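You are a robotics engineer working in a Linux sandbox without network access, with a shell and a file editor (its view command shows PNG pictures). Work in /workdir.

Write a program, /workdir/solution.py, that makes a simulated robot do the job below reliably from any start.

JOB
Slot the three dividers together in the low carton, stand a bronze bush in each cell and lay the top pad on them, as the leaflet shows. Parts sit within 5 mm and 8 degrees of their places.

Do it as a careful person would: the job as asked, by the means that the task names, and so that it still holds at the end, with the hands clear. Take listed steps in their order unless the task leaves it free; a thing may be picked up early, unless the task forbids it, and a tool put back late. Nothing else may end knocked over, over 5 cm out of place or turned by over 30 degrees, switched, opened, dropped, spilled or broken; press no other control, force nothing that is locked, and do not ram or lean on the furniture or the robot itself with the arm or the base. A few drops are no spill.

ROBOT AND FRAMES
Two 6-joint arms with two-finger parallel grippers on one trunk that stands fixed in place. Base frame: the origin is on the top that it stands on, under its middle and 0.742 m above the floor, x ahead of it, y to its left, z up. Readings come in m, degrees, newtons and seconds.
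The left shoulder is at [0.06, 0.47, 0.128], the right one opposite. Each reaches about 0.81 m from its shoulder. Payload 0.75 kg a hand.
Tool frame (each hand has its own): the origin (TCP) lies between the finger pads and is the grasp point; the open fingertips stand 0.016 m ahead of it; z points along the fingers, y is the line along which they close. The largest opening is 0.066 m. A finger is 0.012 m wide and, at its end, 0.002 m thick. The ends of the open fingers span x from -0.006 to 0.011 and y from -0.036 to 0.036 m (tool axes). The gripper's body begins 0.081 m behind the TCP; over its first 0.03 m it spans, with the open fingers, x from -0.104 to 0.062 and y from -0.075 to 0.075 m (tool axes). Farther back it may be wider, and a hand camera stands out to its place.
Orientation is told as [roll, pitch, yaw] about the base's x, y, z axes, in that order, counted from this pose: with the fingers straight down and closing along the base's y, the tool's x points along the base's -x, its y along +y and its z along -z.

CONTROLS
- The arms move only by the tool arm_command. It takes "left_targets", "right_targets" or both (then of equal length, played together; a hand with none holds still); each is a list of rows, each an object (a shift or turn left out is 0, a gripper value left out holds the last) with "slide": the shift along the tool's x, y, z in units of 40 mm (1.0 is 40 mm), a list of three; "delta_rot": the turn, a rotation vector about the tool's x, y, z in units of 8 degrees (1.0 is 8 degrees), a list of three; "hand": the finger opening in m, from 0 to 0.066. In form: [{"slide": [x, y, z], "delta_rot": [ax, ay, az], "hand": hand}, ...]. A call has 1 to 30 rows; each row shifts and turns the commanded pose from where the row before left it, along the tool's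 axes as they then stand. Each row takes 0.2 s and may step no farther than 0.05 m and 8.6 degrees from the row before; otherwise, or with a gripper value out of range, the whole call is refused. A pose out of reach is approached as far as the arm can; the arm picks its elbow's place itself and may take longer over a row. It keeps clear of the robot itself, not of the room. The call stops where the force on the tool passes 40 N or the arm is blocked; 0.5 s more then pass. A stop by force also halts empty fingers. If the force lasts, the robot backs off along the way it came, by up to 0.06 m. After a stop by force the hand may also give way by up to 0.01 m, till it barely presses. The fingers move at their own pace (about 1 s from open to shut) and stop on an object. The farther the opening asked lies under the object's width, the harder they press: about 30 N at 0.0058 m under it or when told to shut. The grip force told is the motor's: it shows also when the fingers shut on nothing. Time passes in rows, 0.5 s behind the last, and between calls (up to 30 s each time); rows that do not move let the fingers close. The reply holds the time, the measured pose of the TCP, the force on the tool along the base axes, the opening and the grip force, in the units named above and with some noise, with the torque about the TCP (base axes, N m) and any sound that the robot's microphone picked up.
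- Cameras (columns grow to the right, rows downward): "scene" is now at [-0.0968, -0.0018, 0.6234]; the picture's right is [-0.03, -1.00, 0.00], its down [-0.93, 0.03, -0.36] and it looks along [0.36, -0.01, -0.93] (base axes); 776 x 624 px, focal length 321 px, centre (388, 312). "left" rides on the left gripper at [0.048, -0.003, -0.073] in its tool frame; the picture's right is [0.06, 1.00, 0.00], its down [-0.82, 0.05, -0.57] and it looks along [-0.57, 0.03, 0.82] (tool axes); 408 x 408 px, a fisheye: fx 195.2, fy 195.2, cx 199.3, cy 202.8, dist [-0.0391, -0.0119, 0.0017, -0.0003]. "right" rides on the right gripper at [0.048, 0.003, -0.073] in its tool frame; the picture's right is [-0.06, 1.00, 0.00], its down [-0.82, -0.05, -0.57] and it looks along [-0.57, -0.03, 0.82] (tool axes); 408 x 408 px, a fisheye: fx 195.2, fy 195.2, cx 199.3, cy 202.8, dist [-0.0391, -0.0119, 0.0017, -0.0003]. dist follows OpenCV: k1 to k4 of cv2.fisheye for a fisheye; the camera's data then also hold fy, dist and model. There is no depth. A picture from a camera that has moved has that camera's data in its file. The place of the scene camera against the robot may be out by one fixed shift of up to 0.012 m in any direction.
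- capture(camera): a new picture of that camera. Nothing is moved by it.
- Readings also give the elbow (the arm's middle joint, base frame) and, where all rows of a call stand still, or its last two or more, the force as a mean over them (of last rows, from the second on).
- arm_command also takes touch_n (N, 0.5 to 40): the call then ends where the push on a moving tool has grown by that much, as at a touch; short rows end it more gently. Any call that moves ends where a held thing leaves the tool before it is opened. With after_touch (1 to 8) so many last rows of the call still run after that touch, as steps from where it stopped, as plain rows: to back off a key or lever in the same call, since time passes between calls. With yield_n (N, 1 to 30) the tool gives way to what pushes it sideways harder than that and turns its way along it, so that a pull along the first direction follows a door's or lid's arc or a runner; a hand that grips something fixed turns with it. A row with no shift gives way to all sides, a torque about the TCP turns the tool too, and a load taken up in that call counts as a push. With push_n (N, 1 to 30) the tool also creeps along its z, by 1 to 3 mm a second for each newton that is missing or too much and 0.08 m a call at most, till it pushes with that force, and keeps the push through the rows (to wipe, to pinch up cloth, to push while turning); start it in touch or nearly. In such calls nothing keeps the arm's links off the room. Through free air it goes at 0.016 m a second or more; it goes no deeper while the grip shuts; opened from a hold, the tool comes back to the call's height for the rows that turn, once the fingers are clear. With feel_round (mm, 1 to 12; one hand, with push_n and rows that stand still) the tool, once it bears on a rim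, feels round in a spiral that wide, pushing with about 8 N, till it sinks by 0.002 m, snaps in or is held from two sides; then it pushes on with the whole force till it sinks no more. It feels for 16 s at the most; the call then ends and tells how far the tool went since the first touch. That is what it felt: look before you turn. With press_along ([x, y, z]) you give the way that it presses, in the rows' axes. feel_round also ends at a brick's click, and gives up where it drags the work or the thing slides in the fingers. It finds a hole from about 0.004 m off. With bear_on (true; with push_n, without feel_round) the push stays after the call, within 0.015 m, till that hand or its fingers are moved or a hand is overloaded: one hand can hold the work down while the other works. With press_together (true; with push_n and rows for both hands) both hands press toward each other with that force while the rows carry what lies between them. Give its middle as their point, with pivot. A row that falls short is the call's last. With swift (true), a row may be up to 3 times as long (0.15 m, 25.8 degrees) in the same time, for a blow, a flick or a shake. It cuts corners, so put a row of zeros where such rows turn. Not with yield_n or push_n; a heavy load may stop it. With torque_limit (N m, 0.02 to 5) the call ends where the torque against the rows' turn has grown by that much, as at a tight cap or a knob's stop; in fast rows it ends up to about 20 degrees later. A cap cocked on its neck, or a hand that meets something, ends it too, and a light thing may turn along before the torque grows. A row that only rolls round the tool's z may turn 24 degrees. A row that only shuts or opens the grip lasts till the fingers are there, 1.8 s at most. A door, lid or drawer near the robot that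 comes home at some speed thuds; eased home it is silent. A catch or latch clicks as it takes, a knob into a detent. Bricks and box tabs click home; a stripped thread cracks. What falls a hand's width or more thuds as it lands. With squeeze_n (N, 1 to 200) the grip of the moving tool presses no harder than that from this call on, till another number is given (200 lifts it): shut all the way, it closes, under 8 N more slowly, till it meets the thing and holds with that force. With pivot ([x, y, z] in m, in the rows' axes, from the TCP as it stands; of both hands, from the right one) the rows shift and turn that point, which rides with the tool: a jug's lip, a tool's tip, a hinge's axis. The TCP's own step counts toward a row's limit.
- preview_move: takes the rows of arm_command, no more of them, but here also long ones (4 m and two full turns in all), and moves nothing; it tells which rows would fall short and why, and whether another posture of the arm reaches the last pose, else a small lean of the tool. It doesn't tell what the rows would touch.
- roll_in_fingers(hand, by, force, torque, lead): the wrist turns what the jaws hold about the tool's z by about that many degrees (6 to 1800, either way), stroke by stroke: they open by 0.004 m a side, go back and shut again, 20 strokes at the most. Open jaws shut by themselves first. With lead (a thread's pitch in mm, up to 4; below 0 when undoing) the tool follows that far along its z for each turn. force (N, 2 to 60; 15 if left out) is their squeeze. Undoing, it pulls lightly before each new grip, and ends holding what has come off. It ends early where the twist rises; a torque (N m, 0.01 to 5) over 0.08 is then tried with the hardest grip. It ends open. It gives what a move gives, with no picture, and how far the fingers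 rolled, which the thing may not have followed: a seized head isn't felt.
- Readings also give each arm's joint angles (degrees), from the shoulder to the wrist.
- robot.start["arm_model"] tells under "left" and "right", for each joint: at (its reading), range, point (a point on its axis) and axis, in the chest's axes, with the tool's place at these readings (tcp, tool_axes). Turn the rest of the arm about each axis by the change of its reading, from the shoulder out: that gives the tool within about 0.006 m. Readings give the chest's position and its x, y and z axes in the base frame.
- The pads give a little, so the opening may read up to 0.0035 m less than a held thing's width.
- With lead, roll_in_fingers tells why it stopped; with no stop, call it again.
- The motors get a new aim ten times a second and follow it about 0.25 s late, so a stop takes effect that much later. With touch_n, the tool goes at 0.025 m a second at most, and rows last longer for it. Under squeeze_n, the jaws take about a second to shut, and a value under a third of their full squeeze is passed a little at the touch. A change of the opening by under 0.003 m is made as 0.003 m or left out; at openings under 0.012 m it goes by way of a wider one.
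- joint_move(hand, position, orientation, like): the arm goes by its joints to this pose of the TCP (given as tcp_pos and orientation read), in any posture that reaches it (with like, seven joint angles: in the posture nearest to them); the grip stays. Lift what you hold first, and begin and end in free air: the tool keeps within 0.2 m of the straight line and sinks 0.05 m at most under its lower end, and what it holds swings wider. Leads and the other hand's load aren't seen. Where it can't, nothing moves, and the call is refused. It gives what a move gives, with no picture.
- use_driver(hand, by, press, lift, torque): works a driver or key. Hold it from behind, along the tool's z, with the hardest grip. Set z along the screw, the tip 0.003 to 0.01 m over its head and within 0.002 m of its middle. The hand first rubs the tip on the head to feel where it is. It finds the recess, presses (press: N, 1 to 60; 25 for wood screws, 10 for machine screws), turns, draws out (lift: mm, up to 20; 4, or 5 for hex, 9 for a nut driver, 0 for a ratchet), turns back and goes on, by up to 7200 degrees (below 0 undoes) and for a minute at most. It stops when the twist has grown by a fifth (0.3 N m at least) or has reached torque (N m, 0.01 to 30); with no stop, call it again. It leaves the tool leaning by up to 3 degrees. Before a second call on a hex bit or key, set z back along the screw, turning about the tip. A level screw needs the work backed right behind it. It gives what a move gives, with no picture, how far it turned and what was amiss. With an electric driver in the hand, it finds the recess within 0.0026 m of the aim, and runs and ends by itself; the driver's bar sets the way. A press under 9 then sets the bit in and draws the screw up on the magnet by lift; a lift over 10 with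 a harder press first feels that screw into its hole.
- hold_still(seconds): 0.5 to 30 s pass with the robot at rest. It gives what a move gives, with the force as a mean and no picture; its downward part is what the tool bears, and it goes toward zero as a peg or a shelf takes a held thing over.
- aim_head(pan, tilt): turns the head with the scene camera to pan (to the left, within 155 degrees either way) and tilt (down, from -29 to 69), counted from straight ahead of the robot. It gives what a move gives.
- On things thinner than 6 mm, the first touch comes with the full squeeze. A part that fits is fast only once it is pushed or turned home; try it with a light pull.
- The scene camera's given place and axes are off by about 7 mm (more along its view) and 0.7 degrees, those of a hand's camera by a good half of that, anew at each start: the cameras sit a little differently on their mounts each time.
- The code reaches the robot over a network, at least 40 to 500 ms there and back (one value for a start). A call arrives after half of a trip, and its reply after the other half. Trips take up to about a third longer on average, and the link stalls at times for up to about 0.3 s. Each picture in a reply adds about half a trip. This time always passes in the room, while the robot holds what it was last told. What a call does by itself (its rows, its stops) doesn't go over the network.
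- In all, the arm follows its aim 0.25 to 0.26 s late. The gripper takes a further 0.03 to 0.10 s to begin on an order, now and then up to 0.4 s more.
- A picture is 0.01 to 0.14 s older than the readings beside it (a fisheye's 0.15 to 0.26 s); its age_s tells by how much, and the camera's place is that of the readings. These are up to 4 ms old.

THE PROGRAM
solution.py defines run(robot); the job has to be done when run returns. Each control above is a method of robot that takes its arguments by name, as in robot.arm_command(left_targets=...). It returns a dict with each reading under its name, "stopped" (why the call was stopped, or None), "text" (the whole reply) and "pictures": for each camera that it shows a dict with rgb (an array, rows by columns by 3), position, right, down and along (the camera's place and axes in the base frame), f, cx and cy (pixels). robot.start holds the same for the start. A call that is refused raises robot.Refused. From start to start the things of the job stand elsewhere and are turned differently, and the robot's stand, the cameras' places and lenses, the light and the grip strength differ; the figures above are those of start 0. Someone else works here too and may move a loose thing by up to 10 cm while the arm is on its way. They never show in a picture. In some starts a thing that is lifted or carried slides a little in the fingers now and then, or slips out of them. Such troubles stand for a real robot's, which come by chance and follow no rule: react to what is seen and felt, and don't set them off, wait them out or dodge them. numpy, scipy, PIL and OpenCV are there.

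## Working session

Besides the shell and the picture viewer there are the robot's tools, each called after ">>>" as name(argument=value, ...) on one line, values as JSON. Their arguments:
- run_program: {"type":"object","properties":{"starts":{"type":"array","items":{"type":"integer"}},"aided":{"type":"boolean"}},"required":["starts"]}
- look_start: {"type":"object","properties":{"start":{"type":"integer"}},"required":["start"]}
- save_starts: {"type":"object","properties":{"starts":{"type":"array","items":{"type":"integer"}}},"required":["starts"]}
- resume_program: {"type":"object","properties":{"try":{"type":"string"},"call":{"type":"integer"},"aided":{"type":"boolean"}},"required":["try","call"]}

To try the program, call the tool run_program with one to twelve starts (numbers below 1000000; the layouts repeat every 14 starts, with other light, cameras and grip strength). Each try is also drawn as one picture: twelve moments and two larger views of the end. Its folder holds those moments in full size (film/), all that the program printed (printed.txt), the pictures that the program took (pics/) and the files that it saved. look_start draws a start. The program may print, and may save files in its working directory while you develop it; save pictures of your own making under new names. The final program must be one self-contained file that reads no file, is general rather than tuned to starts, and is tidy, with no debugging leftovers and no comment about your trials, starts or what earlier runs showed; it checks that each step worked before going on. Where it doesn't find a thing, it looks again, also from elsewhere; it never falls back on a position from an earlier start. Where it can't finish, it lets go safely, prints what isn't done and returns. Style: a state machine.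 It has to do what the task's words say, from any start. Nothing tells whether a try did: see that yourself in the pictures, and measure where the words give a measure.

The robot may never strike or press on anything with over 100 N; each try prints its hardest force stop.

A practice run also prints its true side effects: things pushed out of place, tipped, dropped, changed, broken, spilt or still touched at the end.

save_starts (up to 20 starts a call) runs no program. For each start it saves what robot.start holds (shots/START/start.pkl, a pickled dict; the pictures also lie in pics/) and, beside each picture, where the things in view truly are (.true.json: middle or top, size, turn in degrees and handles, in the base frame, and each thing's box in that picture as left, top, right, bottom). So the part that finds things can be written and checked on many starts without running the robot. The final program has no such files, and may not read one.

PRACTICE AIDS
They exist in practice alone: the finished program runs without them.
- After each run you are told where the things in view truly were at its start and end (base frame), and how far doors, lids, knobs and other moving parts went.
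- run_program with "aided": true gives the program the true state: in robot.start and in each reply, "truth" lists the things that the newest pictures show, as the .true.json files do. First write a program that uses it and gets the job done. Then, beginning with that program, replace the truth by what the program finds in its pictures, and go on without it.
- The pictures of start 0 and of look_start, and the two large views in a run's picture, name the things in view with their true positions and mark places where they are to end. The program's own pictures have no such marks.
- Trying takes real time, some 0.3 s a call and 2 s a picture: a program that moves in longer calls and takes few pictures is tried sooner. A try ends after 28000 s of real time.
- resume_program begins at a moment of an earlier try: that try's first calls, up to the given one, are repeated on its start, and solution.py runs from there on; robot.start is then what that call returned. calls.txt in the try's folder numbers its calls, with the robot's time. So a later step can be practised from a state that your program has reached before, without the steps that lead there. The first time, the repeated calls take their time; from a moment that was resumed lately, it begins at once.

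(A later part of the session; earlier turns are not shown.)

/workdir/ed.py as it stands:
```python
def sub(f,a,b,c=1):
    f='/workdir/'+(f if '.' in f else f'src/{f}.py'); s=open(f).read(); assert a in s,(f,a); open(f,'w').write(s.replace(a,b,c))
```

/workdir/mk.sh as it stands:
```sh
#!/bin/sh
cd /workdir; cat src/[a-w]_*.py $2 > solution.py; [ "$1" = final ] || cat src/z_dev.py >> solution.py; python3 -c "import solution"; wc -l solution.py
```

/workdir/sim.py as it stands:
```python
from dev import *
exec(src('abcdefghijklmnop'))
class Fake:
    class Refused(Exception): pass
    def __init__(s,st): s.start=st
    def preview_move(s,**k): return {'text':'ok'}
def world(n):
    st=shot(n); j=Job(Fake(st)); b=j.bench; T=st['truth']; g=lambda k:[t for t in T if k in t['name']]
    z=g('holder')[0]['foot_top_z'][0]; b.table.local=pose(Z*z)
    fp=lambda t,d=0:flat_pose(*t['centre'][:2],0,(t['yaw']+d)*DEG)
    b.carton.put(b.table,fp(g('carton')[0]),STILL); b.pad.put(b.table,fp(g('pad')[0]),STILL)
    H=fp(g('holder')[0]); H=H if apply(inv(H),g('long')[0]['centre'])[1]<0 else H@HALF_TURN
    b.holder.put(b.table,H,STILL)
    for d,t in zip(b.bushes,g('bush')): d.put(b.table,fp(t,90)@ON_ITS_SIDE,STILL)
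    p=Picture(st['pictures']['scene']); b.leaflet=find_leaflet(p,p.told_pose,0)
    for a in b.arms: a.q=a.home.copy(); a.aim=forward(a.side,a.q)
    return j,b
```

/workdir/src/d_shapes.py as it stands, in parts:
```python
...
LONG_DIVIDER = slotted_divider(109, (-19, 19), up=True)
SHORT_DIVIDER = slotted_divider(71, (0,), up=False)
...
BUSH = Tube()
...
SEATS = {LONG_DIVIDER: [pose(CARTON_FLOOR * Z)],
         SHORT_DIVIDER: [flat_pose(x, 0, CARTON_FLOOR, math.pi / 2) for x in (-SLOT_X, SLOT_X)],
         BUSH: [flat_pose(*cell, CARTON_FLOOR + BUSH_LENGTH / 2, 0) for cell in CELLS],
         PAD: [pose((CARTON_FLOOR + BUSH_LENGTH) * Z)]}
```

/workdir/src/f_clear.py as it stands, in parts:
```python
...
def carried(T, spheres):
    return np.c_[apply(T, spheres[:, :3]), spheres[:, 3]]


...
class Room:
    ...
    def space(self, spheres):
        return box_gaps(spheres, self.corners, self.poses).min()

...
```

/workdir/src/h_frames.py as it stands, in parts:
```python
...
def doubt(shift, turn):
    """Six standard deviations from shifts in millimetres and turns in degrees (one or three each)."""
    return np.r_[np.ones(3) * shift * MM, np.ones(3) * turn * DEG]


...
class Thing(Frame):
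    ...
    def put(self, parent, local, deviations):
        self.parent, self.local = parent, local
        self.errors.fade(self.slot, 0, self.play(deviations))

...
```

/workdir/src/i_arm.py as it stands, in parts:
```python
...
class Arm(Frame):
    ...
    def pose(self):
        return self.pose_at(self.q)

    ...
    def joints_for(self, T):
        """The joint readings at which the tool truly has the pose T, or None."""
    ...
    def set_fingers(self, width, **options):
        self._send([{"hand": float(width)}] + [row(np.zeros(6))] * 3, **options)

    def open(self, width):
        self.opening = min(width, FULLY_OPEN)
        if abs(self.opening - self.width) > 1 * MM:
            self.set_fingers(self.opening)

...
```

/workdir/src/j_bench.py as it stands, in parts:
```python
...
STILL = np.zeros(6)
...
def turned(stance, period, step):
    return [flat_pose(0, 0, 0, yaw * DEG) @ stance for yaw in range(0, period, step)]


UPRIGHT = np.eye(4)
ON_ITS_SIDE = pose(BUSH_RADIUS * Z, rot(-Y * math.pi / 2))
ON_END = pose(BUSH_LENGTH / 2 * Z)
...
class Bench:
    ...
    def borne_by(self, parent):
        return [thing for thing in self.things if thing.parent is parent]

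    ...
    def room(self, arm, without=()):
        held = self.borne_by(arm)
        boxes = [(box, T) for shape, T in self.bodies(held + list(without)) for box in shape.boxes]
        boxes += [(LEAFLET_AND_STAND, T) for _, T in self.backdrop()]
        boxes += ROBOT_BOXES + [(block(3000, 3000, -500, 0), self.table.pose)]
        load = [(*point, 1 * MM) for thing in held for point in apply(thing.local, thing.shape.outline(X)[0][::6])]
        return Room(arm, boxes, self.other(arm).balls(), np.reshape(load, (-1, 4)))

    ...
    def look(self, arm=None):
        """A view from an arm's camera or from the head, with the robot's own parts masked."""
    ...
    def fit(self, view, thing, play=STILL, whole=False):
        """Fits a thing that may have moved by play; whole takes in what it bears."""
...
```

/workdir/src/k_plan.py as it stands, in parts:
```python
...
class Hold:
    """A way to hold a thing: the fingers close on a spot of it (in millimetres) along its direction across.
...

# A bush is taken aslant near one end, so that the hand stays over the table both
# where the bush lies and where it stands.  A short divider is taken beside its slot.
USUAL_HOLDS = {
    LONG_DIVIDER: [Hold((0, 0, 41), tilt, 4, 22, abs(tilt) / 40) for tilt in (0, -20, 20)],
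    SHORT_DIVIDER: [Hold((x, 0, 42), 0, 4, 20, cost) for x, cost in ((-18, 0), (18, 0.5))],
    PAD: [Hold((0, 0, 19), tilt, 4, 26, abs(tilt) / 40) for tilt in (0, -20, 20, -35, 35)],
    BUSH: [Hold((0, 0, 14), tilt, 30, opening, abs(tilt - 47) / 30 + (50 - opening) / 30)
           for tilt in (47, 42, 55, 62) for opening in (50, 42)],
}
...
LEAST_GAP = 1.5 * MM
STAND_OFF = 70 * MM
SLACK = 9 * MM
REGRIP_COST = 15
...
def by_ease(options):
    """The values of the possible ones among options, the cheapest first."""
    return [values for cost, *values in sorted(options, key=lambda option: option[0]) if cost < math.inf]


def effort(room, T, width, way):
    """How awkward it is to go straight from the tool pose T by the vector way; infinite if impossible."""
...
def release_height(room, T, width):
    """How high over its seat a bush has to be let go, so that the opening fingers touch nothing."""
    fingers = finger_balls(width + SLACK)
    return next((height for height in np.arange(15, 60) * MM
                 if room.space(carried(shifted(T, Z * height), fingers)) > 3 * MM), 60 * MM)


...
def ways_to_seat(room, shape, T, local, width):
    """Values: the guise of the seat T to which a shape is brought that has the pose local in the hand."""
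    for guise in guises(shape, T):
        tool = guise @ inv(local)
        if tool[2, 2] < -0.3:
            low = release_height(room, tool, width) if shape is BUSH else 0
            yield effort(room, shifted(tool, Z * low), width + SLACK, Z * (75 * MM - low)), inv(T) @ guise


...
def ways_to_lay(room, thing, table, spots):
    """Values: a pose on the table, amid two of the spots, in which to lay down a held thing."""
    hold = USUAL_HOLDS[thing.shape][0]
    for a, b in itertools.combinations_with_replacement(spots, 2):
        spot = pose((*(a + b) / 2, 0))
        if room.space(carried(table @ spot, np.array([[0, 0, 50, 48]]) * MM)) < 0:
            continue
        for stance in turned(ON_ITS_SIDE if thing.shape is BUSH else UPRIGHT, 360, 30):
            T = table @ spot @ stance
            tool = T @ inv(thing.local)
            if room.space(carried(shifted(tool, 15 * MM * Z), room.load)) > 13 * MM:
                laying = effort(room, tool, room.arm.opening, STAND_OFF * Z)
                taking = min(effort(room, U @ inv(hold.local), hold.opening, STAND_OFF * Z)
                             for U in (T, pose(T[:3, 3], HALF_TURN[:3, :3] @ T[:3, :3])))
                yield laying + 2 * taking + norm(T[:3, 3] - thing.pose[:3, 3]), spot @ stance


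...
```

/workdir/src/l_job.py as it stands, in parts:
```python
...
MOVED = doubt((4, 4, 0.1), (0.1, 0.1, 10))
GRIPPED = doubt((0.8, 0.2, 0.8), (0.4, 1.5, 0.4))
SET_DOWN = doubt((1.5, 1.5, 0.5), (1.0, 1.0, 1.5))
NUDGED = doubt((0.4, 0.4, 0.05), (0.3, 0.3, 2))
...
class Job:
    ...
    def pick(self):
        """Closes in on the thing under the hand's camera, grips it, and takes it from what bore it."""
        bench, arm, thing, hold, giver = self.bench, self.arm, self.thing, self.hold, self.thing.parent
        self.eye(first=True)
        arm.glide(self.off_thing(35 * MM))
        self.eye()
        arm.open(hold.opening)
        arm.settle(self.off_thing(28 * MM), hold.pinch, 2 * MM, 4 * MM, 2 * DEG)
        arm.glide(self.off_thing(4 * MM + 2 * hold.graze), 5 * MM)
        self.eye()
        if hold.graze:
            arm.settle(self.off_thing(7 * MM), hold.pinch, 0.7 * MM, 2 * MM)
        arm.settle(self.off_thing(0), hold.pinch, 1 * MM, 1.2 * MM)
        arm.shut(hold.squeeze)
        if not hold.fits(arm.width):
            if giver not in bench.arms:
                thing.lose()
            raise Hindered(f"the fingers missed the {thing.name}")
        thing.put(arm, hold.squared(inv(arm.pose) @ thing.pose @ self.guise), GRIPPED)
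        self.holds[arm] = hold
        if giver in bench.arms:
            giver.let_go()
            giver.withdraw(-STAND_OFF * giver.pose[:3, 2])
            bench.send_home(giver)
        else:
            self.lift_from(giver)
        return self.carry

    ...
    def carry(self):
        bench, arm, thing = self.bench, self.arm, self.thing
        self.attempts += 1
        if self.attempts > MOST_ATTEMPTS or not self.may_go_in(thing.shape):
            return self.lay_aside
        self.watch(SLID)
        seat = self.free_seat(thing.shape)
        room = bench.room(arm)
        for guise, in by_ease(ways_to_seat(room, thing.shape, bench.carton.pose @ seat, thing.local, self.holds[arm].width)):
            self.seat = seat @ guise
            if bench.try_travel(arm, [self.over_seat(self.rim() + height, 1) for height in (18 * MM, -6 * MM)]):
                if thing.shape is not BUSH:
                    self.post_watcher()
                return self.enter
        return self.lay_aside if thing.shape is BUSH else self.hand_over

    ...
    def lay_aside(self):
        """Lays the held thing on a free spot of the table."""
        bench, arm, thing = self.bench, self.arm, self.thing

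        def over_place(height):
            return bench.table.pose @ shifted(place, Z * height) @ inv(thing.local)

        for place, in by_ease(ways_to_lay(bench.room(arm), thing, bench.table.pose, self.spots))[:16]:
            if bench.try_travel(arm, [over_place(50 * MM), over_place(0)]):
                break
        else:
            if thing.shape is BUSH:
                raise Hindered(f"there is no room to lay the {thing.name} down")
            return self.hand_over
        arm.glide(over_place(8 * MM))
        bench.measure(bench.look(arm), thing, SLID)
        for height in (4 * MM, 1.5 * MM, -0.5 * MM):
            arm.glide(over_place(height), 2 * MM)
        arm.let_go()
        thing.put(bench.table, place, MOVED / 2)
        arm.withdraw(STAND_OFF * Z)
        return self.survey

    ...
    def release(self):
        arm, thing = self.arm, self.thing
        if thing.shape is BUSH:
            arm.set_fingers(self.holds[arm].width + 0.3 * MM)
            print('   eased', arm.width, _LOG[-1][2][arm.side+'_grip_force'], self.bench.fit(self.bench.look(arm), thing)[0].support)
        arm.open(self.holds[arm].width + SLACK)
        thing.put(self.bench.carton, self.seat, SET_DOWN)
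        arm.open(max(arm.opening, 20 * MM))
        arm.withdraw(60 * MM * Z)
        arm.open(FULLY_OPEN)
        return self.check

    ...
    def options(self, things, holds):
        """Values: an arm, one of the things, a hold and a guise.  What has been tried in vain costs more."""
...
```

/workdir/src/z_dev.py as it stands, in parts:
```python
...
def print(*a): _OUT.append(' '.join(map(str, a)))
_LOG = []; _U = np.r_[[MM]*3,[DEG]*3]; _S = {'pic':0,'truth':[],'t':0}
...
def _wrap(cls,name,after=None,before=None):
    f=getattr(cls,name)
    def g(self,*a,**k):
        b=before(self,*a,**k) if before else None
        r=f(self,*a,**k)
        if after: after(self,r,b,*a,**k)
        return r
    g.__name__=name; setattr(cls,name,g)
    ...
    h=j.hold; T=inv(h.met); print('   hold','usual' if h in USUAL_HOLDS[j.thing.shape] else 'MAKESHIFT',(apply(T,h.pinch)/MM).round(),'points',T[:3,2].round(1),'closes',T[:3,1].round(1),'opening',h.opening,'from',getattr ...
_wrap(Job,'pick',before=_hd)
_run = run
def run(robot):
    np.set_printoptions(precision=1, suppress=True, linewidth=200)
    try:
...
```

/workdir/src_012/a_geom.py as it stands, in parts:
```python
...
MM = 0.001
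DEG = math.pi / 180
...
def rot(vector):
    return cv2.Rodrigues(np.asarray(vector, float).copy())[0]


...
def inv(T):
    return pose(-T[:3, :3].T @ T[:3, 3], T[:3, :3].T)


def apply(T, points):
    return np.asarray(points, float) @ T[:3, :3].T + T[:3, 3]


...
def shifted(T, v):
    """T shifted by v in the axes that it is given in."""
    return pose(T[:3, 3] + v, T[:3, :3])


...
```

```bash
cd /workdir && cp -r src src_018 && python3 - <<'E'
from ed import sub
sub('l_job','''        if thing.shape is BUSH:
            arm.set_fingers(self.holds[arm].width + 0.3 * MM)
            print('   eased', arm.width, _LOG[-1][2][arm.side+'_grip_force'], self.bench.fit(self.bench.look(arm), thing)[0].support)
''','')
sub('l_job','''        arm.open(max(arm.opening, 20 * MM))
''','''        if thing.shape is not BUSH:
            arm.open(20 * MM)
''')
sub('k_plan','''# A bush is taken aslant near one end, so that the hand stays over the table both
# where the bush lies and where it stands.  A short divider is taken beside its slot.
''','''# A lying bush is taken aslant near one end, so that the hand stays over the table while it stands the bush up.
# It is then taken by its wall: only so can the fingers follow it into its cell.  A short divider is taken
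# beside its slot.
BY_THE_WALL = Hold((0, 12.3, 26), 0, 5.4, 16, across=rot(X * 4.5 * DEG) @ Y)
''')
sub('k_plan','''for tilt in (47, 42, 55, 62) for opening in (50, 42)],''','''for tilt in (47, 42, 55, 62) for opening in (50, 42)] + [BY_THE_WALL],''')
sub('k_plan','SLACK = 9 * MM','SLACK = 5 * MM\nMOST_DROP = 12 * MM')
sub('k_plan','''np.arange(15, 60) * MM
                 if room.space(carried(shifted(T, Z * height), fingers)) > 3 * MM), 60 * MM)''','''np.arange(0, MOST_DROP, 0.5 * MM)
                 if room.space(carried(shifted(T, Z * height), fingers)) > LEAST_GAP), MOST_DROP)''')
sub('k_plan','''            yield effort(room, shifted(tool, Z * low), width + SLACK, Z * (75 * MM - low)), inv(T) @ guise
''','''            awkward = effort(room, shifted(tool, Z * low), width + SLACK, Z * (75 * MM - low))
            yield awkward + low / (4 * MM), inv(T) @ guise
''')
sub('k_plan','''    hold = USUAL_HOLDS[thing.shape][0]
''','''    usual = USUAL_HOLDS[thing.shape][0]
    stances = [(0, ON_END, BY_THE_WALL), (REGRIP_COST, ON_ITS_SIDE, usual)] if thing.shape is BUSH else [(0, UPRIGHT, usual)]
    stances = [(cost, T, hold) for cost, stance, hold in stances for T in turned(stance, 360, 30)]
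''')
sub('k_plan','''for stance in turned(ON_ITS_SIDE if thing.shape is BUSH else UPRIGHT, 360, 30):''','for cost, stance, hold in stances:')
sub('k_plan','yield laying + 2','yield cost + laying + 2')
sub('l_job','GRIPPED = doubt((0.8, 0.2, 0.8), (0.4, 1.5, 0.4))','GRIPPED = doubt((0.8, 0.2, 0.8), (0.4, 1.5, 0.4))\nGRIPPED_BY_THE_WALL = doubt((0.8, 0.6, 0.8), (2.5, 1.5, 0.4))')
sub('l_job','self.guise), GRIPPED)','self.guise), GRIPPED_BY_THE_WALL if hold is BY_THE_WALL else GRIPPED)')
sub('z_dev',"_wrap(Job,'pick',before=_hd)","""_wrap(Job,'pick',before=_hd)
def _inh(j,*a,**k):
    if j.holds[j.arm] is BY_THE_WALL: L=j.thing.local; print('   inhand top',(apply(L,25*MM*Z)/MM).round(1),'axis',(-L[:2,2]/DEG).round(1),'w',j.arm.width)
_wrap(Job,'watch',_inh)""")
E
cat > t38.py <<'E'
from sim import *
import time
L=BY_THE_WALL.local; print(apply(L,25*MM*Z)/MM,-L[:2,2]/DEG)
for n in (0,1,7+14-14,10,12):
    try: j,b=world(n)
    except Exception as e: print(n,e); continue
    j.spots=[t.local[:2,3] for t in b.borne_by(b.table)]
    for d,s in zip(b.dividers,SEATS[LONG_DIVIDER]+SEATS[SHORT_DIVIDER]): d.put(b.carton,s,STILL)
    for a in b.arms:
        r=b.room(a); o=[]
        for s in SEATS[BUSH]:
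            c,g=min(ways_to_seat(r,BUSH,b.carton.pose@s,L,BY_THE_WALL.width),key=lambda o:o[0]); o.append(f"{c:.1f}/{release_height(r,b.carton.pose@s@g@inv(L),BY_THE_WALL.width)/MM:.1f}")
        print(n,a.side,*o)
    t0=time.time(); arm,thing,hold,guise=by_ease(j.options(b.bushes,USUAL_HOLDS))[0]; t1=time.time()
    T=shifted(thing.pose@guise@inv(hold.met),Z*.075); arm.q=arm.joints_for(T); p=thing.pose[:3,3]; thing.put(arm,hold.local,STILL); arm.opening=hold.opening
    W=sorted(ways_to_lay(b.room(arm),thing,b.table.pose,j.spots),key=lambda o:o[0]); print(f'{t1-t0:.1f}s {time.time()-t1:.1f}s',p,[(round(c,1),T[:3,3]) for c,T in W[:3]],sum(c<15 for c,T in W))
E
python3 t38.py; ./mk.sh; grep -n '\] choose' runs/018_start155/dev.txt runs/018_start150/dev.txt | head -14
```

```text
[  4.   -12.34   8.53] [-0.  -4.5]
0 left 2.8/6.0 2.7/6.0 2.9/6.0 2.9/6.0 2.7/6.0 2.6/6.0
0 right 2.6/6.0 2.6/6.0 2.6/6.0 2.6/6.0 2.7/6.0 2.7/6.0
5.6s 4.9s [0.23 0.19 0.01] [(np.float64(1.6), array([0.23, 0.19, 0.03])), (np.float64(1.6), array([0.23, 0.19, 0.03])), (np.float64(1.6), array([0.2 , 0.16, 0.03]))] 109
1 left 2.7/6.5 2.6/6.0 2.6/6.0 2.6/6.0 2.8/6.5 2.6/6.0
1 right 2.9/6.0 2.8/6.0 2.7/6.0 2.7/6.0 inf/12.0 3.3/6.0
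5.7s 0.6s [ 0.3  -0.1   0.01] [(np.float64(1.7), array([ 0.3 , -0.1 ,  0.03])), (np.float64(1.7), array([ 0.3 , -0.1 ,  0.03])), (np.float64(2.0), array([ 0.3 , -0.1 ,  0.03]))] 4
7 [Errno 2] No such file or directory: 'shots/7/start.pkl'
10 left 2.6/6.0 2.6/6.0 2.6/6.0 2.7/6.0 2.6/6.0 2.7/6.0
10 right 2.8/6.0 2.8/6.0 3.2/6.0 3.2/6.0 2.7/6.0 2.7/6.0
5.4s 4.5s [ 0.12 -0.09  0.01] [(np.float64(1.6), array([ 0.16, -0.15,  0.03])), (np.float64(1.6), array([ 0.16, -0.17,  0.03])), (np.float64(1.6), array([ 0.1 , -0.14,  0.03]))] 71
12 left 2.8/6.0 2.7/6.0 3.0/6.0 3.1/6.0 2.7/6.0 2.7/6.0
12 right 2.6/6.0 2.7/6.0 2.6/6.0 2.6/6.0 2.6/6.0 2.7/6.0
5.8s 4.6s [0.19 0.13 0.01] [(np.float64(1.6), array([0.14, 0.15, 0.03])), (np.float64(1.6), array([0.19, 0.2 , 0.03])), (np.float64(1.6), array([0.18, 0.15, 0.03]))] 91
2462 solution.py
runs/018_start155/dev.txt:26:[98s c57] choose
runs/018_start155/dev.txt:74:[186s c121] choose
runs/018_start155/dev.txt:126:[262s c182] choose
runs/018_start155/dev.txt:177:[352s c245] choose
runs/018_start155/dev.txt:214:[422s c294] choose
runs/018_start155/dev.txt:232:[473s c326] choose
runs/018_start155/dev.txt:248:[528s c354] choose
runs/018_start155/dev.txt:264:[590s c382] choose
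runs/018_start155/dev.txt:280:[652s c410] choose
runs/018_start150/dev.txt:27:[113s c60] choose
runs/018_start150/dev.txt:75:[206s c125] choose
runs/018_start150/dev.txt:124:[299s c190] choose
runs/018_start150/dev.txt:175:[389s c254] choose
runs/018_start150/dev.txt:212:[466s c301] choose
```

```bash
cd /workdir && python3 - <<'E'
from ed import sub
sub('k_plan','[[0, 0, 50, 48]]','[[0, 0, 30, 29]]')
E
./mk.sh
```

```text
2462 solution.py
```

>>> run_program(starts=[147,150,155,158], aided=true)

```text
start 147: the program ran to its end; ended at 1951 s after 1006 calls; force stops 0; side effects: none; picture: runs/019_start147/film.png
truly, at the start (base frame, m): long divider middle [0.15, -0.305, 0.029], turned 78.0 degrees; short divider middle [0.111, -0.297, 0.029], turned 78.0 degrees; short divider middle [0.072, -0.289, 0.029], turned 78.0 degrees; bronze bush middle [0.207, 0.279, 0.008], turned -19.0 degrees; bronze bush middle [0.069, 0.177, 0.008], turned -52.0 degrees; bronze bush middle [0.186, 0.148, 0.008], turned -36.0 degrees; bronze bush middle [0.104, 0.096, 0.008], turned -46.0 degrees; bronze bush middle [0.161, -0.136, 0.008], turned 170.0 degrees; bronze bush middle [0.199, 0.376, 0.008], turned -124.0 degrees; top pad middle [0.05, 0.273, 0.006], turned -21.0 degrees; low carton middle [0.105, -0.032, 0.025], turned 95.0 degrees; divider holder middle [0.111, -0.297, 0.005], turned 78.0 degrees
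truly, at the end (base frame, m): top pad middle [0.104, -0.032, 0.062], turned -85.0 degrees; divider holder middle [0.112, -0.297, 0.005], turned 78.0 degrees
Setback: the bush is no longer where it was.
Setback: the bush is no longer where it was.
Setback: the bush caught on an edge.
Setback: the bush is no longer where it was.
Setback: the bush is no longer where it was.
...11
Setback: the bush is no longer where it was.
Done: the dividers, the bushes and the top pad are in the carton.
cpu 259

start 150: the program ran to its end; ended at 2161 s after 1348 calls; force stops 0; side effects: none; picture: runs/019_start150/film.png
truly, at the start (base frame, m): long divider middle [0.191, 0.283, 0.036], turned -109.0 degrees; short divider middle [0.228, 0.27, 0.036], turned -109.0 degrees; short divider middle [0.266, 0.258, 0.036], turned -109.0 degrees; bronze bush middle [0.122, -0.087, 0.015], turned 61.0 degrees; bronze bush middle [0.266, -0.002, 0.015], turned 3.0 degrees; bronze bush middle [-0.034, -0.108, 0.015], turned 82.0 degrees; bronze bush middle [0.011, -0.194, 0.015], turned -179.0 degrees; bronze bush middle [0.056, -0.328, 0.015], turned 101.0 degrees; bronze bush middle [0.204, -0.219, 0.015], turned 173.0 degrees; top pad middle [0.11, -0.23, 0.013], turned -80.0 degrees; leaflet middle [0.482, 0.145, 0.133], turned -86.0 degrees; divider holder middle [0.228, 0.27, 0.012], turned -109.0 degrees; low carton middle [0.142, 0.052, 0.032], turned -91.0 degrees
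truly, at the end (base frame, m): top pad middle [0.143, 0.051, 0.069], turned -90.0 degrees; divider holder middle [0.227, 0.271, 0.012], turned -109.0 degrees; leaflet middle [0.482, 0.145, 0.133], turned -86.0 degrees
Setback: the bush is not in its place.
Setback: the bush is no longer where it was.
Setback: the bush is not in its place.
Setback: the bush is no longer where it was.
Done: the dividers, the bushes and the top pad are in the carton.
cpu 307

start 155: the program ran to its end; ended at 1322 s after 919 calls; force stops 0; side effects: none; picture: runs/019_start155/film.png
truly, at the start (base frame, m): long divider middle [0.228, -0.104, 0.032], turned 100.0 degrees; short divider middle [0.188, -0.111, 0.032], turned 100.0 degrees; short divider middle [0.149, -0.117, 0.032], turned 100.0 degrees; bronze bush middle [0.301, -0.096, 0.011], turned 38.0 degrees; bronze bush middle [0.339, 0.18, 0.011], turned 105.0 degrees; bronze bush middle [0.012, 0.305, 0.011], turned -54.0 degrees; bronze bush middle [0.317, 0.024, 0.011], turned -33.0 degrees; bronze bush middle [0.254, 0.337, 0.011], turned -82.0 degrees; bronze bush middle [0.079, 0.199, 0.011], turned -160.0 degrees; top pad middle [0.218, 0.2, 0.009], turned 23.0 degrees; divider holder middle [0.188, -0.111, 0.008], turned 100.0 degrees; low carton middle [0.187, 0.061, 0.028], turned 92.0 degrees
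truly, at the end (base frame, m): top pad middle [0.188, 0.061, 0.065], turned -87.0 degrees; divider holder middle [0.189, -0.111, 0.008], turned 99.0 degrees; low carton middle [0.188, 0.062, 0.028], turned 93.0 degrees
Setback: the bush caught on an edge.
Done: the dividers, the bushes and the top pad are in the carton.
cpu 203

start 158: the program ran to its end; ended at 2183 s after 1220 calls; force stops 0; side effects: none; picture: runs/019_start158/film.png
truly, at the start (base frame, m): long divider middle [0.283, -0.237, 0.03], turned 107.0 degrees; short divider middle [0.245, -0.249, 0.03], turned 107.0 degrees; short divider middle [0.206, -0.261, 0.03], turned 107.0 degrees; bronze bush middle [0.312, -0.104, 0.009], turned -87.0 degrees; bronze bush middle [0.259, 0.095, 0.009], turned 81.0 degrees; bronze bush middle [0.21, 0.321, 0.009], turned 18.0 degrees; bronze bush middle [0.299, -0.008, 0.009], turned 168.0 degrees; bronze bush middle [0.109, 0.164, 0.009], turned -26.0 degrees; bronze bush middle [0.201, 0.404, 0.009], turned -175.0 degrees; top pad middle [0.007, 0.158, 0.007], turned -110.0 degrees; divider holder middle [0.245, -0.249, 0.006], turned 107.0 degrees; low carton middle [0.171, -0.028, 0.026], turned 92.0 degrees
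truly, at the end (base frame, m): top pad middle [0.173, -0.028, 0.062], turned -88.0 degrees; divider holder middle [0.245, -0.249, 0.006], turned 107.0 degrees
Setback: the right arm did not get there: stopped in row 4 (right hand): the held thing left the tool; the com
Setback: the bush is no longer where it was.
Setback: the bush is not in its place.
Setback: the bush is no longer where it was.
Setback: the bush is no longer where it was.
Setback: the bush is no longer where it was.
Done: the dividers, the bushes and the top pad are in the carton.
cpu 295
```

```bash
cd /workdir && sed -n 177,262p runs/019_start155/dev.txt | cut -c1-190; for d in runs/019*; do grep TRUE $d/dev.txt | grep -E '(bronz.*){6}' | head -1; done
```

```text
[372s c251] pick right bush [306. -95.  12.] [  36.   22.   98.   48.   72. -116.] 0.0659
   f112 right bush@table ok s0.83 n84 chi10 -2.4 1.4 -3.6 -0.3 0.2 -0.1
   f113 right bush@table ok s0.86 n105 chi0 -0.2 0.2 -0.2 0.1 -0.0 -0.0
   settle 1 True [-1.2  0.7 -0.2] 0.3
   f114 right bush@table ok s0.83 n116 chi6 0.9 -0.3 0.9 -0.2 -0.1 0.0
   settle 1 True [-0.4 -0.1  0.1] 0.3
   grip 0.0293 33.2
[387s c264] carry right bush [304. -95.  83.] [  36.   21.   99.   47.   71. -116.] 0.0293
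   f115 right bush@right ok s0.76 n83 chi0 0.2 0.0 -0.1 0.1 0.1 0.0
[387s c265] lay_aside
   f116 right bush@right ok s0.64 n87 chi2 -1.1 0.0 -2.1 0.1 -0.6 -0.0
[407s c276] survey
[413s c280] choose
   hold usual [ 0. 12. 26.] points [ 0.   0.1 -1. ] closes [0.  1.  0.1] opening 0.016 from table
[425s c282] pick right bush [306. -95.  22.] [55. 20. 83.  5. 78. 20.] 0.0659
   f117 right bush@table ok s0.75 n68 chi1 0.5 4.4 -0.0 -0.0 0.0 3.1
   f118 right bush@table ok s0.64 n83 chi0 0.2 -0.3 0.0 0.0 0.0 0.1
   settle 1 True [-0.2 -0.2  0.2] 0.1
   f119 right bush@table ok s0.54 n84 chi2 0.2 -0.3 -0.4 0.3 0.0 -0.7
   settle 1 True [-0.2  0.   0.8] 0.2
   grip 0.0051 32.4
[440s c295] carry right bush [308. -96.  94.] [55. 20. 82.  5. 78. 17.] 0.005
   f120 right bush@right ok s0.69 n52 chi2 -0.3 1.4 -0.8 2.9 1.4 0.1
   inhand top [  3.3 -12.2   9.1] axis [ 1.5 -1.7] w 0.005
[446s c298] enter right bush [207.  64. 103.] [ 74.  43.  42.   3.  99. -65.] 0.005
   f121 right carton@table ok s0.84 n131 chi2 0.8 -0.4 0.1 -0.0 -0.1 -0.2
   f122 right bush@right ok s0.72 n50 chi1 -0.3 -0.1 -0.1 0.3 0.4 0.0
   inhand top [  3.4 -12.4   9.1] axis [ 1.8 -1.4] w 0.005
   lower 76..65 -1.1 -0.9 -3.1 | -1.4 -0.4 -1.1 | -0.3 -0.5 -3.3
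   f123 right carton@table ok s0.81 n135 chi0 0.1 -0.0 0.0 -0.0 -0.1 -0.1
   f124 right bush@right ok s0.74 n52 chi1 -0.3 0.1 0.9 0.1 -0.1 -0.0
   inhand top [  3.7 -12.3   8.2] axis [ 1.7 -1.4] w 0.005
   settle 0 True [-0.3 -0.7  1.1] 0.4
   lower 62..53 1.0 -0.7 -0.4 | 0.3 0.1 -1.1
[452s c305] insert
   f125 right carton@table ok s0.86 n135 chi24 -0.3 -1.3 0.1 0.2 -0.1 -0.1
   f126 right bush@right ok s0.81 n52 chi0 -0.1 0.1 0.3 0.1 0.0 -0.0
   inhand top [  3.7 -12.3   7.9] axis [ 1.7 -1.3] w 0.005
   settle 0 True [-0.7 -0.6  1. ] 0.1
   lower 51..8 -0.3 0.3 0.9 | 1.1 -0.1 0.4 | 0.3 -0.3 1.2 | 0.2 -0.1 -0.5 | 0.7 0.4 0.9 | 0.5 0.0 0.1 | 0.6 0.6 0.0 | -0.0 -0.0 1.2 | 0.4 1.2 -0.1 | 0.5 1.3 3.7 | -0.1 -0.2 1.4
   f127 right carton@table ok s0.81 n169 chi6 -0.3 0.8 -0.1 0.1 -0.1 0.2
   f128 right bush@right ok s0.85 n31 chi0 -0.0 -0.0 -0.5 0.0 0.4 0.0
   inhand top [  3.6 -12.3   8.4] axis [ 2.1 -1.3] w 0.005
[465s c319] release
[472s c323] check
   f129 right carton@table ok s0.89 n176 chi1 0.2 -0.1 0.1 -0.0 -0.0 0.2
   f130 right bush@carton ok s0.83 n51 chi1 -1.3 -0.3 -0.3 0.2 0.0 -0.0
   f131 right long divider@carton ok s0.86 n63 chi0 -0.1 -0.2 -0.0 0.1 0.2 0.4
   f132 right short divider@carton ok s0.92 n39 chi1 0.0 0.5 0.1 -0.0 -0.2 0.4
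   f133 right short divider@carton ok s0.92 n40 chi0 -0.1 0.4 0.0 0.1 -0.2 0.5
   BELIEF long (0.2 -0.5 6.7 y0 t0) short(19.5 -0.2 6.4 y0 t0) short(-18.6 0.2 6.7 y0 t0) bush(-0.8 -20.7 30.8 y0 t0)
   TRUE long (0 0 30 y0 t0) short(20 0 30 y1 t0) short(-18 1 30 y0 t0) bronz(-1 -20 31 y0 t180)
[472s c324] survey
[479s c327] choose
   hold usual [ 0.  0. 14.] points [-0.7  0.  -0.7] closes [0. 1. 0.] opening 0.05 from table
[491s c329] pick left bush [321.  25.  12.] [-42.  31.  82. -48.  72. 102.] 0.0654
   f134 left bush@table ok s0.78 n84 chi5 -1.5 2.2 2.8 -1.7 -0.3 -0.1
   f135 left bush@table ok s0.82 n103 chi7 -0.5 1.2 -0.8 0.2 -0.2 0.0
   settle 1 True [-0.2 -0.1 -0.3] 0.2
   f136 left bush@table ok s0.76 n114 chi10 1.1 0.2 -1.1 0.1 -0.0 0.1
   settle 1 True [-0.6 -0.9  0.2] 0.0
   grip 0.0293 33.2
[506s c342] carry left bush [317.  27.  84.] [-42.  31.  82. -48.  73. 102.] 0.0293
   f137 left bush@left ok s0.66 n85 chi1 1.7 0.0 0.4 -0.0 -1.2 -0.0
[506s c343] lay_aside
   f138 left bush@left NO s0.47 n85 chi0 -0.7 -0.0 -0.3 0.0 1.2 0.0
[530s c354] survey
   LOST ['bush']
   f139 scene bush@table ok s0.84 n29 chi0 -2.5 -2.0 -0.7 0.1 0.0 0.0
[536s c358] choose
   hold usual [ 0. 12. 26.] points [ 0.   0.1 -1. ] closes [0.  1.  0.1] opening 0.016 from table
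[547s c360] pick left bush [310. 269.  22.] [-38.  -0. 111.   3.  74. -25.] 0.0659
   f140 left bush@table ok s0.76 n68 chi3 -6.3 -5.9 -0.1 0.0 0.1 -2.2
   f141 left bush@table ok s0.70 n84 chi2 -0.7 0.1 -0.6 0.0 0.1 4.3
   settle 1 True [ 0.4 -0.5 -0.1] 0.2
   f142 left bush@table ok s0.59 n80 chi3 0.5 0.8 -0.0 -0.1 -0.2 0.0
   settle 1 True [0.  0.1 0.4] 0.1
   grip 0.0051 33.3
[561s c373] carry left bush [305. 262.  95.] [-39.  -1. 111.   2.  75. -27.] 0.005
   f143 left bush@left ok s0.77 n59 chi3 1.0 1.9 0.3 3.6 0.6 0.1
   inhand top [  3.  -11.9   8.2] axis [ 0.6 -0.9] w 0.005
[565s c376] enter left bush [174.  64. 103.] [-71.  14.  90.  -1.  80. -26.] 0.005
   f144 left carton@table ok s0.89 n141 chi1 -0.5 0.1 0.2 0.1 0.1 0.1
   f145 left bush@left ok s0.58 n58 chi0 -0.3 -0.1 -0.1 0.1 0.7 0.0
   inhand top [  3.  -12.    8.3] axis [ 1.3 -0.8] w 0.005
   lower 76..65 0.5 0.9 -2.0 | 0.3 1.0 -1.6 | 0.9 0.2 1.0
   TRUE long (-1 -1 30 y0 t0) short(18 -1 30 y3 t0) short(-20 -0 30 y1 t0) bronz(-40 -21 31 y-0 t180) bronz(-0 18 31 y-0 t0) bronz(0 -19 31 y0 t0) bronz(-41 18 31 y-0 t180) bronz(38 19 31 y-0 t180) bronz(36 -20 31 y0 t0)
   TRUE long (1 -1 30 y0 t0) short(-18 -1 30 y-1 t0) short(19 -1 30 y0 t1) bronz(1 19 31 y0 t0) bronz(39 -21 31 y0 t0) bronz(41 19 31 y0 t180) bronz(-39 20 31 y0 t0) bronz(-39 -21 31 y0 t180) bronz(0 -20 31 y-0 t180)
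   TRUE long (-1 1 30 y0 t0) short(19 1 30 y-3 t1) short(-19 1 30 y-1 t0) bronz(-1 -20 31 y0 t180) bronz(-37 -21 31 y0 t0) bronz(38 21 31 y-0 t180) bronz(0 20 31 y0 t0) bronz(-39 20 31 y-0 t180) bronz(37 -20 31 y0 t180)
   TRUE long (-0 -1 30 y0 t0) short(-19 -1 30 y6 t0) short(19 -1 30 y4 t0) bronz(1 18 31 y0 t0) bronz(3 -19 31 y-0 t180) bronz(39 18 31 y0 t180) bronz(-34 -22 31 y0 t0) bronz(39 -21 31 y-0 t0) bronz(-39 18 31 y0 t180)
```

```bash
cd /workdir && for d in runs/019*; do echo == $d; grep -n -B2 -E 'Setback' $d/dev.txt | grep -v -e '^--' -e BELIEF| cut -c1-170; done | head -70; grep -h -B1 '\] release' runs/019*/dev.txt | grep inhand | tr -s ' ' | cut -c12-70 | paste - -
```

```text
== runs/019_start147
196-   settle 1 True [-0.4  0.4 -2. ] 0.2
197-   f120 left bush@table NO s0.48 n76 chi1 -0.3 0.4 -0.0 -0.1 -0.1 -3.4
198:Setback: the bush is no longer where it was.
263-   settle 1 True [ 0.3  0.3 -0.1] 0.4
264-   f146 left bush@table NO s0.50 n77 chi1 0.4 -0.6 0.0 0.1 0.1 0.2
265:Setback: the bush is no longer where it was.
296-   settle 9 False [ 3.  -1.7  3.9] 0.7
297-   lower 51..7 3.3 -3.9 6.6 | 3.8 -3.7 6.6 | 3.7 -3.3 6.7
298:Setback: the bush caught on an edge.
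351-   settle 1 True [ 0.2 -1.4 -0.4] 0.3
352-   f179 left bush@table NO s0.50 n70 chi0 -0.1 0.2 -0.0 -0.1 -0.1 -0.2
353:Setback: the bush is no longer where it was.
363-   settle 1 True [ 0.1  0.3 -1.3] 0.1
364-   f183 left bush@table NO s0.48 n72 chi1 -0.3 0.1 -0.1 -0.0 -0.1 -0.1
365:Setback: the bush is no longer where it was.
383-   settle 1 True [-0.1 -0.2 -1.8] 0.4
384-   f191 left bush@table NO s0.47 n76 chi1 0.1 -0.3 0.0 -0.1 -0.1 3.8
385:Setback: the bush is no longer where it was.
513-   settle 1 True [ 1.5 -1.3  0.1] 0.2
514-   f243 left bush@table NO s0.47 n77 chi0 -0.1 0.3 -0.1 -0.1 -0.1 -0.1
515:Setback: the bush is no longer where it was.
525-   settle 0 True [ 1.2 -0.9  3.8] 0.6
526-   f247 left bush@table NO s0.50 n76 chi1 -0.6 0.1 -0.1 0.1 -0.1 -0.1
527:Setback: the bush is no longer where it was.
543-   settle 2 True [ 0.1 -0.8 -1.1] 0.1
544-   f253 left bush@table NO s0.49 n74 chi1 -0.5 0.2 0.0 0.0 -0.1 2.5
545:Setback: the bush is no longer where it was.
== runs/019_start150
226-   f133 right short divider@carton ok s0.88 n39 chi0 -0.5 -0.1 0.0 -0.0 -0.2 -0.1
227-   f134 right short divider@carton ok s0.94 n34 chi14 -0.1 -0.2 0.0 0.3 0.2 -7.6
228:Setback: the bush is not in its place.
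257-   f148 left carton@table ok s0.73 n167 chi1 0.3 0.0 -0.2 0.0 0.1 -0.0
258-   f149 left bush@carton NO s0.45 n60 chi6 -0.2 -0.3 0.0 0.7 -0.2 0.0
259:Setback: the bush is no longer where it was.
386-   f215 left short divider@carton ok s0.84 n44 chi20 -0.4 0.9 0.0 -0.4 -0.1 8.1
387-   f216 left short divider@carton ok s0.91 n44 chi4 -0.2 0.2 0.0 -1.1 -0.1 -0.1
388:Setback: the bush is not in its place.
862-   settle 1 True [ 0.2 -0.5 -0.1] 0.2
863-   f380 right bush@table NO s0.50 n80 chi2 0.5 -0.7 0.3 0.1 0.1 0.3
864:Setback: the bush is no longer where it was.
== runs/019_start155
465-   settle 9 False [1.1 4.  5.5] 4.2
466-   lower 51..6 1.0 4.2 9.6 | 0.8 4.0 9.5 | 0.8 4.0 9.3
467:Setback: the bush caught on an edge.
== runs/019_start158
41-   f28 right divider holder@table ok s0.85 n286 chi0 0.1 -0.1 0.1 -0.1 -0.1 -0.1
42-   NOTE 76 arm_command stopped in row 4 (right hand): the held thing left the tool; the commanded pose is now the measured one
43:Setback: the right arm did not get there: stopped in row 4 (right hand): the held thing left the tool; the commanded pose is now the measured one.
224-   settle 1 True [ 1.  -1.1  1. ] 0.2
225-   f133 left bush@table NO s0.48 n82 chi2 -0.2 0.6 0.4 -0.1 -0.1 -0.6
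226:Setback: the bush is no longer where it was.
267-   f150 left short divider@carton ok s0.86 n40 chi0 -0.3 -0.0 0.1 -0.0 -0.0 -0.3
268-   f151 left short divider@carton ok s0.81 n45 chi21 0.2 -0.7 0.2 -0.1 0.5 9.1
269:Setback: the bush is not in its place.
541-   settle 1 True [ 1.  -1.6  0.8] 0.5
542-   f272 left bush@table NO s0.47 n82 chi3 -0.7 0.7 0.3 -0.0 -0.1 -0.3
543:Setback: the bush is no longer where it was.
553-   settle 1 True [ 0.5 -1.   0.6] 0.3
554-   f276 left bush@table NO s0.42 n82 chi1 -0.5 -0.1 -0.0 0.0 -0.0 -0.1
555:Setback: the bush is no longer where it was.
702-   settle 1 True [1.3 0.  1. ] 0.4
703-   f335 left bush@table NO s0.49 n81 chi3 0.8 -0.6 -0.1 0.1 0.1 0.1
704:Setback: the bush is no longer where it was.
 [ 3.6 -11.8 8.6] axis [ 0.8 -2.4] w 0.005	 [ 3.9 -11.8 8.7] axis [-3.1 -1.8] w 0.005
 [ 3.7 -11.9 8.1] axis [ 0.5 -0.9] w 0.005	 [ 4. -11.4 6.7] axis [ 1.1 -1.3] w 0.005
 [ 3.8 -11.9 7.8] axis [-0.9 -0.9] w 0.005	 [ 3.8 -12. 9.4] axis [ 0. -1.1] w 0.005
 [ 2.7 -11.5 9.9] axis [ 0.6 -1.8] w 0.005	 [ 3.5 -11.9 9.8] axis [-0.1 -0.5] w 0.005
 [ 3.6 -12. 9.6] axis [ 0.3 -0.7] w 0.005	 [ 3.6 -11.9 7.2] axis [ 1.2 -1.4] w 0.005
 [ 3. -12.1 8.2] axis [ 1. -1.2] w 0.005	 [ 2.9 -12.3 9.3] axis [ 1.7 -1. ] w 0.005
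 [ 3.1 -12.2 7.9] axis [ 2.2 -1.5] w 0.0053	 [ 3.5 -12.2 8.3] axis [ 3.1 -0.7] w 0.005
 [ 3.6 -12.3 8.4] axis [ 2.1 -1.3] w 0.005	 [ 3.9 -12.1 6.6] axis [ 2.5 -0.6] w 0.005
 [ 3.1 -11.9 8.7] axis [ 2.9 -0.8] w 0.005	 [ 2.7 -11.8 9. ] axis [ 1.8 -1. ] w 0.0048
 [ 3.7 -12.2 9.1] axis [ 1.2 -0.9] w 0.005	 [ 3.8 -11.8 7.4] axis [ 3.9 -1.8] w 0.005
 [ 3.6 -12.2 8.4] axis [ 1.2 -1.3] w 0.0051	 [ 3.5 -12. 9.4] axis [ 0.6 -0.7] w 0.0048
 [ 3.6 -12.4 10.1] axis [ 1.7 -0.7] w 0.0049	 [ 3.9 -12.1 8.3] axis [ 2. -0.9] w 0.0049
 [ 3.9 -12.1 8.3] axis [ 1.6 -1.5] w 0.0049	 [ 3.5 -12.1 8.8] axis [ 2.4 -0.7] w 0.0049
 [ 3.3 -12.1 8.2] axis [ 0.5 -2.3] w 0.0053	
```

```bash
cd /workdir && f(){ sed -n $2 runs/019_start$1/dev.txt | grep -v -E 'divider@|BELIEF|^\[.*(release|check|insert)' | cut -c1-210; echo; }; f 150 206,231p; f 150 366,391p; f 158 247,272p; f 147 283,298p; f 155 452,467p
```

```text
   lower 76..65 -1.8 -0.2 -2.6 | -0.9 -0.2 -0.9 | -1.6 -2.5 -1.4
   f124 right carton@table ok s0.77 n121 chi0 -0.1 0.0 0.2 0.1 -0.0 -0.0
   f125 right bush@right ok s0.59 n53 chi0 -0.1 0.0 0.3 0.0 -0.5 -0.0
   inhand top [  2.8 -11.5  10.5] axis [ 1.1 -1.8] w 0.005
   settle 2 True [0.5 0.5 0.8] 0.2
   lower 62..53 0.2 0.8 -0.9 | -0.1 -0.3 -0.1
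   f126 right carton@table ok s0.81 n123 chi1 -0.0 0.0 0.2 0.1 0.0 0.1
   f127 right bush@right ok s0.57 n53 chi1 -0.4 -0.1 0.8 0.2 -0.2 -0.0
   inhand top [  3.2 -11.6   9.7] axis [ 0.9 -1.7] w 0.005
   settle 1 True [0.1 0.4 0.8] 0.2
   lower 51..6 -0.7 -0.9 -1.6 | 0.4 0.4 -0.6 | 0.2 1.1 2.3 | -0.4 0.6 1.2 | 0.8 0.2 -1.1 | 0.0 0.1 0.6 | 0.0 -0.4 -0.0 | -0.2 -0.4 -0.8 | 0.5 0.6 2.4 | 0.3 0.0 -1.4
   f128 right carton@table ok s0.83 n154 chi1 -0.1 -0.1 0.2 0.0 -0.1 0.1
   f129 right bush@right ok s0.68 n33 chi2 0.7 0.3 -0.2 -0.1 -0.3 -0.0
   inhand top [  2.7 -11.5   9.9] axis [ 0.6 -1.8] w 0.005
   f130 right carton@table ok s0.85 n169 chi1 -0.1 -0.0 -0.2 -0.1 -0.0 -0.0
   f131 right bush@carton ok s0.85 n51 chi1 -0.9 1.1 -0.3 -0.2 0.2 -0.0
Setback: the bush is not in its place.
[528s c330] recover
[530s c331] survey
[536s c334] choose

   lower 76..65 0.5 0.3 0.1 | 0.4 0.3 -0.1 | -0.4 -0.4 1.4
   f206 left carton@table ok s0.80 n160 chi0 -0.2 0.2 0.0 0.1 0.1 0.0
   f207 left bush@left ok s0.71 n61 chi0 -0.0 0.0 -0.0 -0.0 -0.0 -0.0
   inhand top [  3.2 -11.8  10.1] axis [ 0.4 -0.6] w 0.005
   settle 1 True [-0.8  0.1  0.5] 0.1
   lower 62..53 -0.3 0.4 -0.7 | -0.4 1.2 -0.8
   f208 left carton@table ok s0.88 n175 chi1 -0.0 0.0 0.3 0.0 0.1 0.0
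   f209 left bush@left ok s0.72 n58 chi0 -0.0 -0.0 -0.2 0.1 -0.1 0.0
   inhand top [  3.3 -11.9  10.3] axis [ 0.3 -0.5] w 0.005
   settle 1 True [ 0.1  0.4 -0.8] 0.1
   lower 51..6 0.8 0.2 -0.1 | 0.6 -0.2 0.4 | 0.7 0.3 -0.7 | -0.3 0.0 0.7 | 0.3 -0.2 0.2 | 0.1 0.5 0.1 | -0.3 1.2 -1.3 | 0.6 -0.3 0.1 | 0.5 0.3 0.3 | 0.6 -0.1 -1.0 | 0.2 0.3 0.3
   f210 left carton@table ok s0.86 n190 chi1 0.1 0.1 0.1 0.2 -0.1 0.1
   f211 left bush@left ok s0.70 n42 chi1 -0.0 -0.1 0.4 0.1 -0.4 -0.0
   inhand top [  3.5 -11.9   9.8] axis [-0.1 -0.5] w 0.005
   f212 left carton@table ok s0.83 n210 chi0 -0.1 0.1 -0.1 0.1 0.1 -0.0
   f213 left bush@carton ok s0.81 n54 chi0 0.3 -0.1 -0.3 0.0 0.1 0.0
Setback: the bush is not in its place.
[958s c573] recover
[962s c575] survey
[969s c578] choose

   lower 76..65 -0.0 -0.7 -0.6 | 0.9 -0.8 0.6 | 1.0 -0.8 0.3
   f141 left carton@table ok s0.81 n157 chi1 -0.2 -0.1 0.1 -0.1 0.0 0.1
   f142 left bush@left ok s0.66 n48 chi1 0.1 0.1 -0.3 0.3 0.1 0.0
   inhand top [  3.6 -12.    8.4] axis [ 0.4 -1.6] w 0.0051
   settle 3 True [0.7 0.7 0.3] 0.2
   lower 62..53 0.7 -1.1 1.2 | 0.4 -0.5 0.9
   f143 left carton@table ok s0.81 n170 chi1 0.1 0.2 0.1 -0.1 0.0 0.0
   f144 left bush@left ok s0.71 n50 chi5 -1.6 0.0 0.4 0.3 2.9 0.1
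   inhand top [  3.8 -12.1   8. ] axis [ 3.4 -1.3] w 0.0051
   settle 3 True [-0.4 -0.7  0.6] 0.1
   lower 51..8 -0.1 -1.3 1.1 | 0.9 -0.0 0.7 | 0.2 -0.5 0.2 | -0.1 -0.2 -0.7 | 0.1 -0.8 2.4 | -0.8 0.1 0.1 | 0.4 0.1 -0.9 | -0.9 0.3 -1.6 | 0.1 -0.7 -0.1 | -0.0 0.1 -1.7
   f145 left carton@table ok s0.79 n145 chi19 -0.4 -0.7 1.5 -0.1 0.3 0.0
   f146 left bush@left ok s0.71 n38 chi3 1.3 -0.1 -0.4 0.1 -2.2 -0.0
   inhand top [  3.6 -12.2   8.4] axis [ 1.2 -1.3] w 0.0051
   f147 left carton@table ok s0.83 n226 chi13 1.7 0.5 -0.5 0.0 -0.2 0.1
   f148 left bush@carton ok s0.87 n54 chi7 3.6 1.2 -0.1 0.0 0.5 0.0
Setback: the bush is not in its place.
[686s c392] recover
[690s c394] survey
[696s c397] choose

   f152 left carton@table ok s0.79 n144 chi4 0.3 1.4 0.2 0.1 -0.0 0.2
   f153 left bush@left ok s0.68 n55 chi2 -2.0 -0.0 0.4 -0.2 3.9 0.1
   inhand top [  3.9 -11.8   9.4] axis [ 3.1 -1.6] w 0.005
   lower 76..65 1.3 -0.5 -1.8 | 0.8 0.8 -2.5 | 0.8 0.5 -1.5
   f154 left carton@table ok s0.77 n159 chi0 0.0 -0.0 0.2 -0.1 0.0 0.1
   f155 left bush@left ok s0.53 n56 chi4 -1.8 -0.1 0.1 -0.3 3.2 0.1
   inhand top [  4.4 -11.8   9.3] axis [ 6.3 -1.8] w 0.005
   settle 2 True [-0.1 -0.  -0.6] 0.2
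   lower 62..53 -0.5 -0.6 -0.1 | -0.8 -1.8 3.2 | -0.8 -1.6 3.1
   f156 left carton@table ok s0.78 n171 chi5 -0.0 0.7 -0.4 -0.1 0.0 0.0
   f157 left bush@left ok s0.45 n55 chi1 0.6 0.1 0.5 0.0 -2.0 -0.1
   inhand top [  4.6 -11.7   8.8] axis [ 4.3 -1.7] w 0.005
   settle 9 False [ 3.  -1.7  3.9] 0.7
   lower 51..7 3.3 -3.9 6.6 | 3.8 -3.7 6.6 | 3.7 -3.3 6.7
Setback: the bush caught on an edge.

   f220 right carton@table ok s0.93 n144 chi0 -0.4 -0.2 0.2 -0.0 0.0 0.0
   f221 right bush@right ok s0.77 n55 chi0 -0.3 0.0 0.1 0.2 0.3 0.0
   inhand top [  3.7 -12.2   9.2] axis [ 0.8 -0.9] w 0.005
   lower 76..65 0.1 2.5 -9.9 | 0.8 2.3 -1.1 | -0.7 0.7 -4.3
   f222 right carton@table ok s0.95 n150 chi0 0.0 0.1 0.2 -0.0 -0.0 -0.0
   f223 right bush@right ok s0.82 n55 chi0 -0.0 0.0 0.0 0.1 0.1 0.0
   inhand top [  3.7 -12.2   9.2] axis [ 0.8 -0.9] w 0.005
   settle 9 False [ 0.5  1.  -6.6] 3.0
   lower 62..53 -0.6 -0.8 0.4 | 0.8 2.2 -6.2
   f224 right carton@table ok s0.86 n153 chi1 0.3 -0.0 0.2 0.0 -0.0 -0.1
   f225 right bush@right ok s0.80 n54 chi0 0.0 0.0 -0.1 0.1 0.0 0.0
   inhand top [  3.7 -12.2   9.3] axis [ 0.8 -0.8] w 0.005
   settle 9 False [1.1 4.  5.5] 4.2
   lower 51..6 1.0 4.2 9.6 | 0.8 4.0 9.5 | 0.8 4.0 9.3
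Setback: the bush caught on an edge.
```

```bash
cd /workdir && cat sf.py; python3 sf.py 019_start158 274 275 276 140 142 146 148 151
```

```text
from dev import *
import sys
exec(src('abcdefg'))
a=sys.argv[1:]; full='full' in a; g='g' in a; ims=[]
for x in a:
    if '_' in x: R=Run(x,globals())
    elif x.isdigit(): ims.append(R.show(int(x),zoom=204 if full else None,guess=g))
    elif x[0]=='c': ims.append(draw(R.picture(int(x[1:])),[],1.17))
mont(ims,min(4,len(ims)) if len(ims) not in(5,6,9) else 3,'v/m.png')
```

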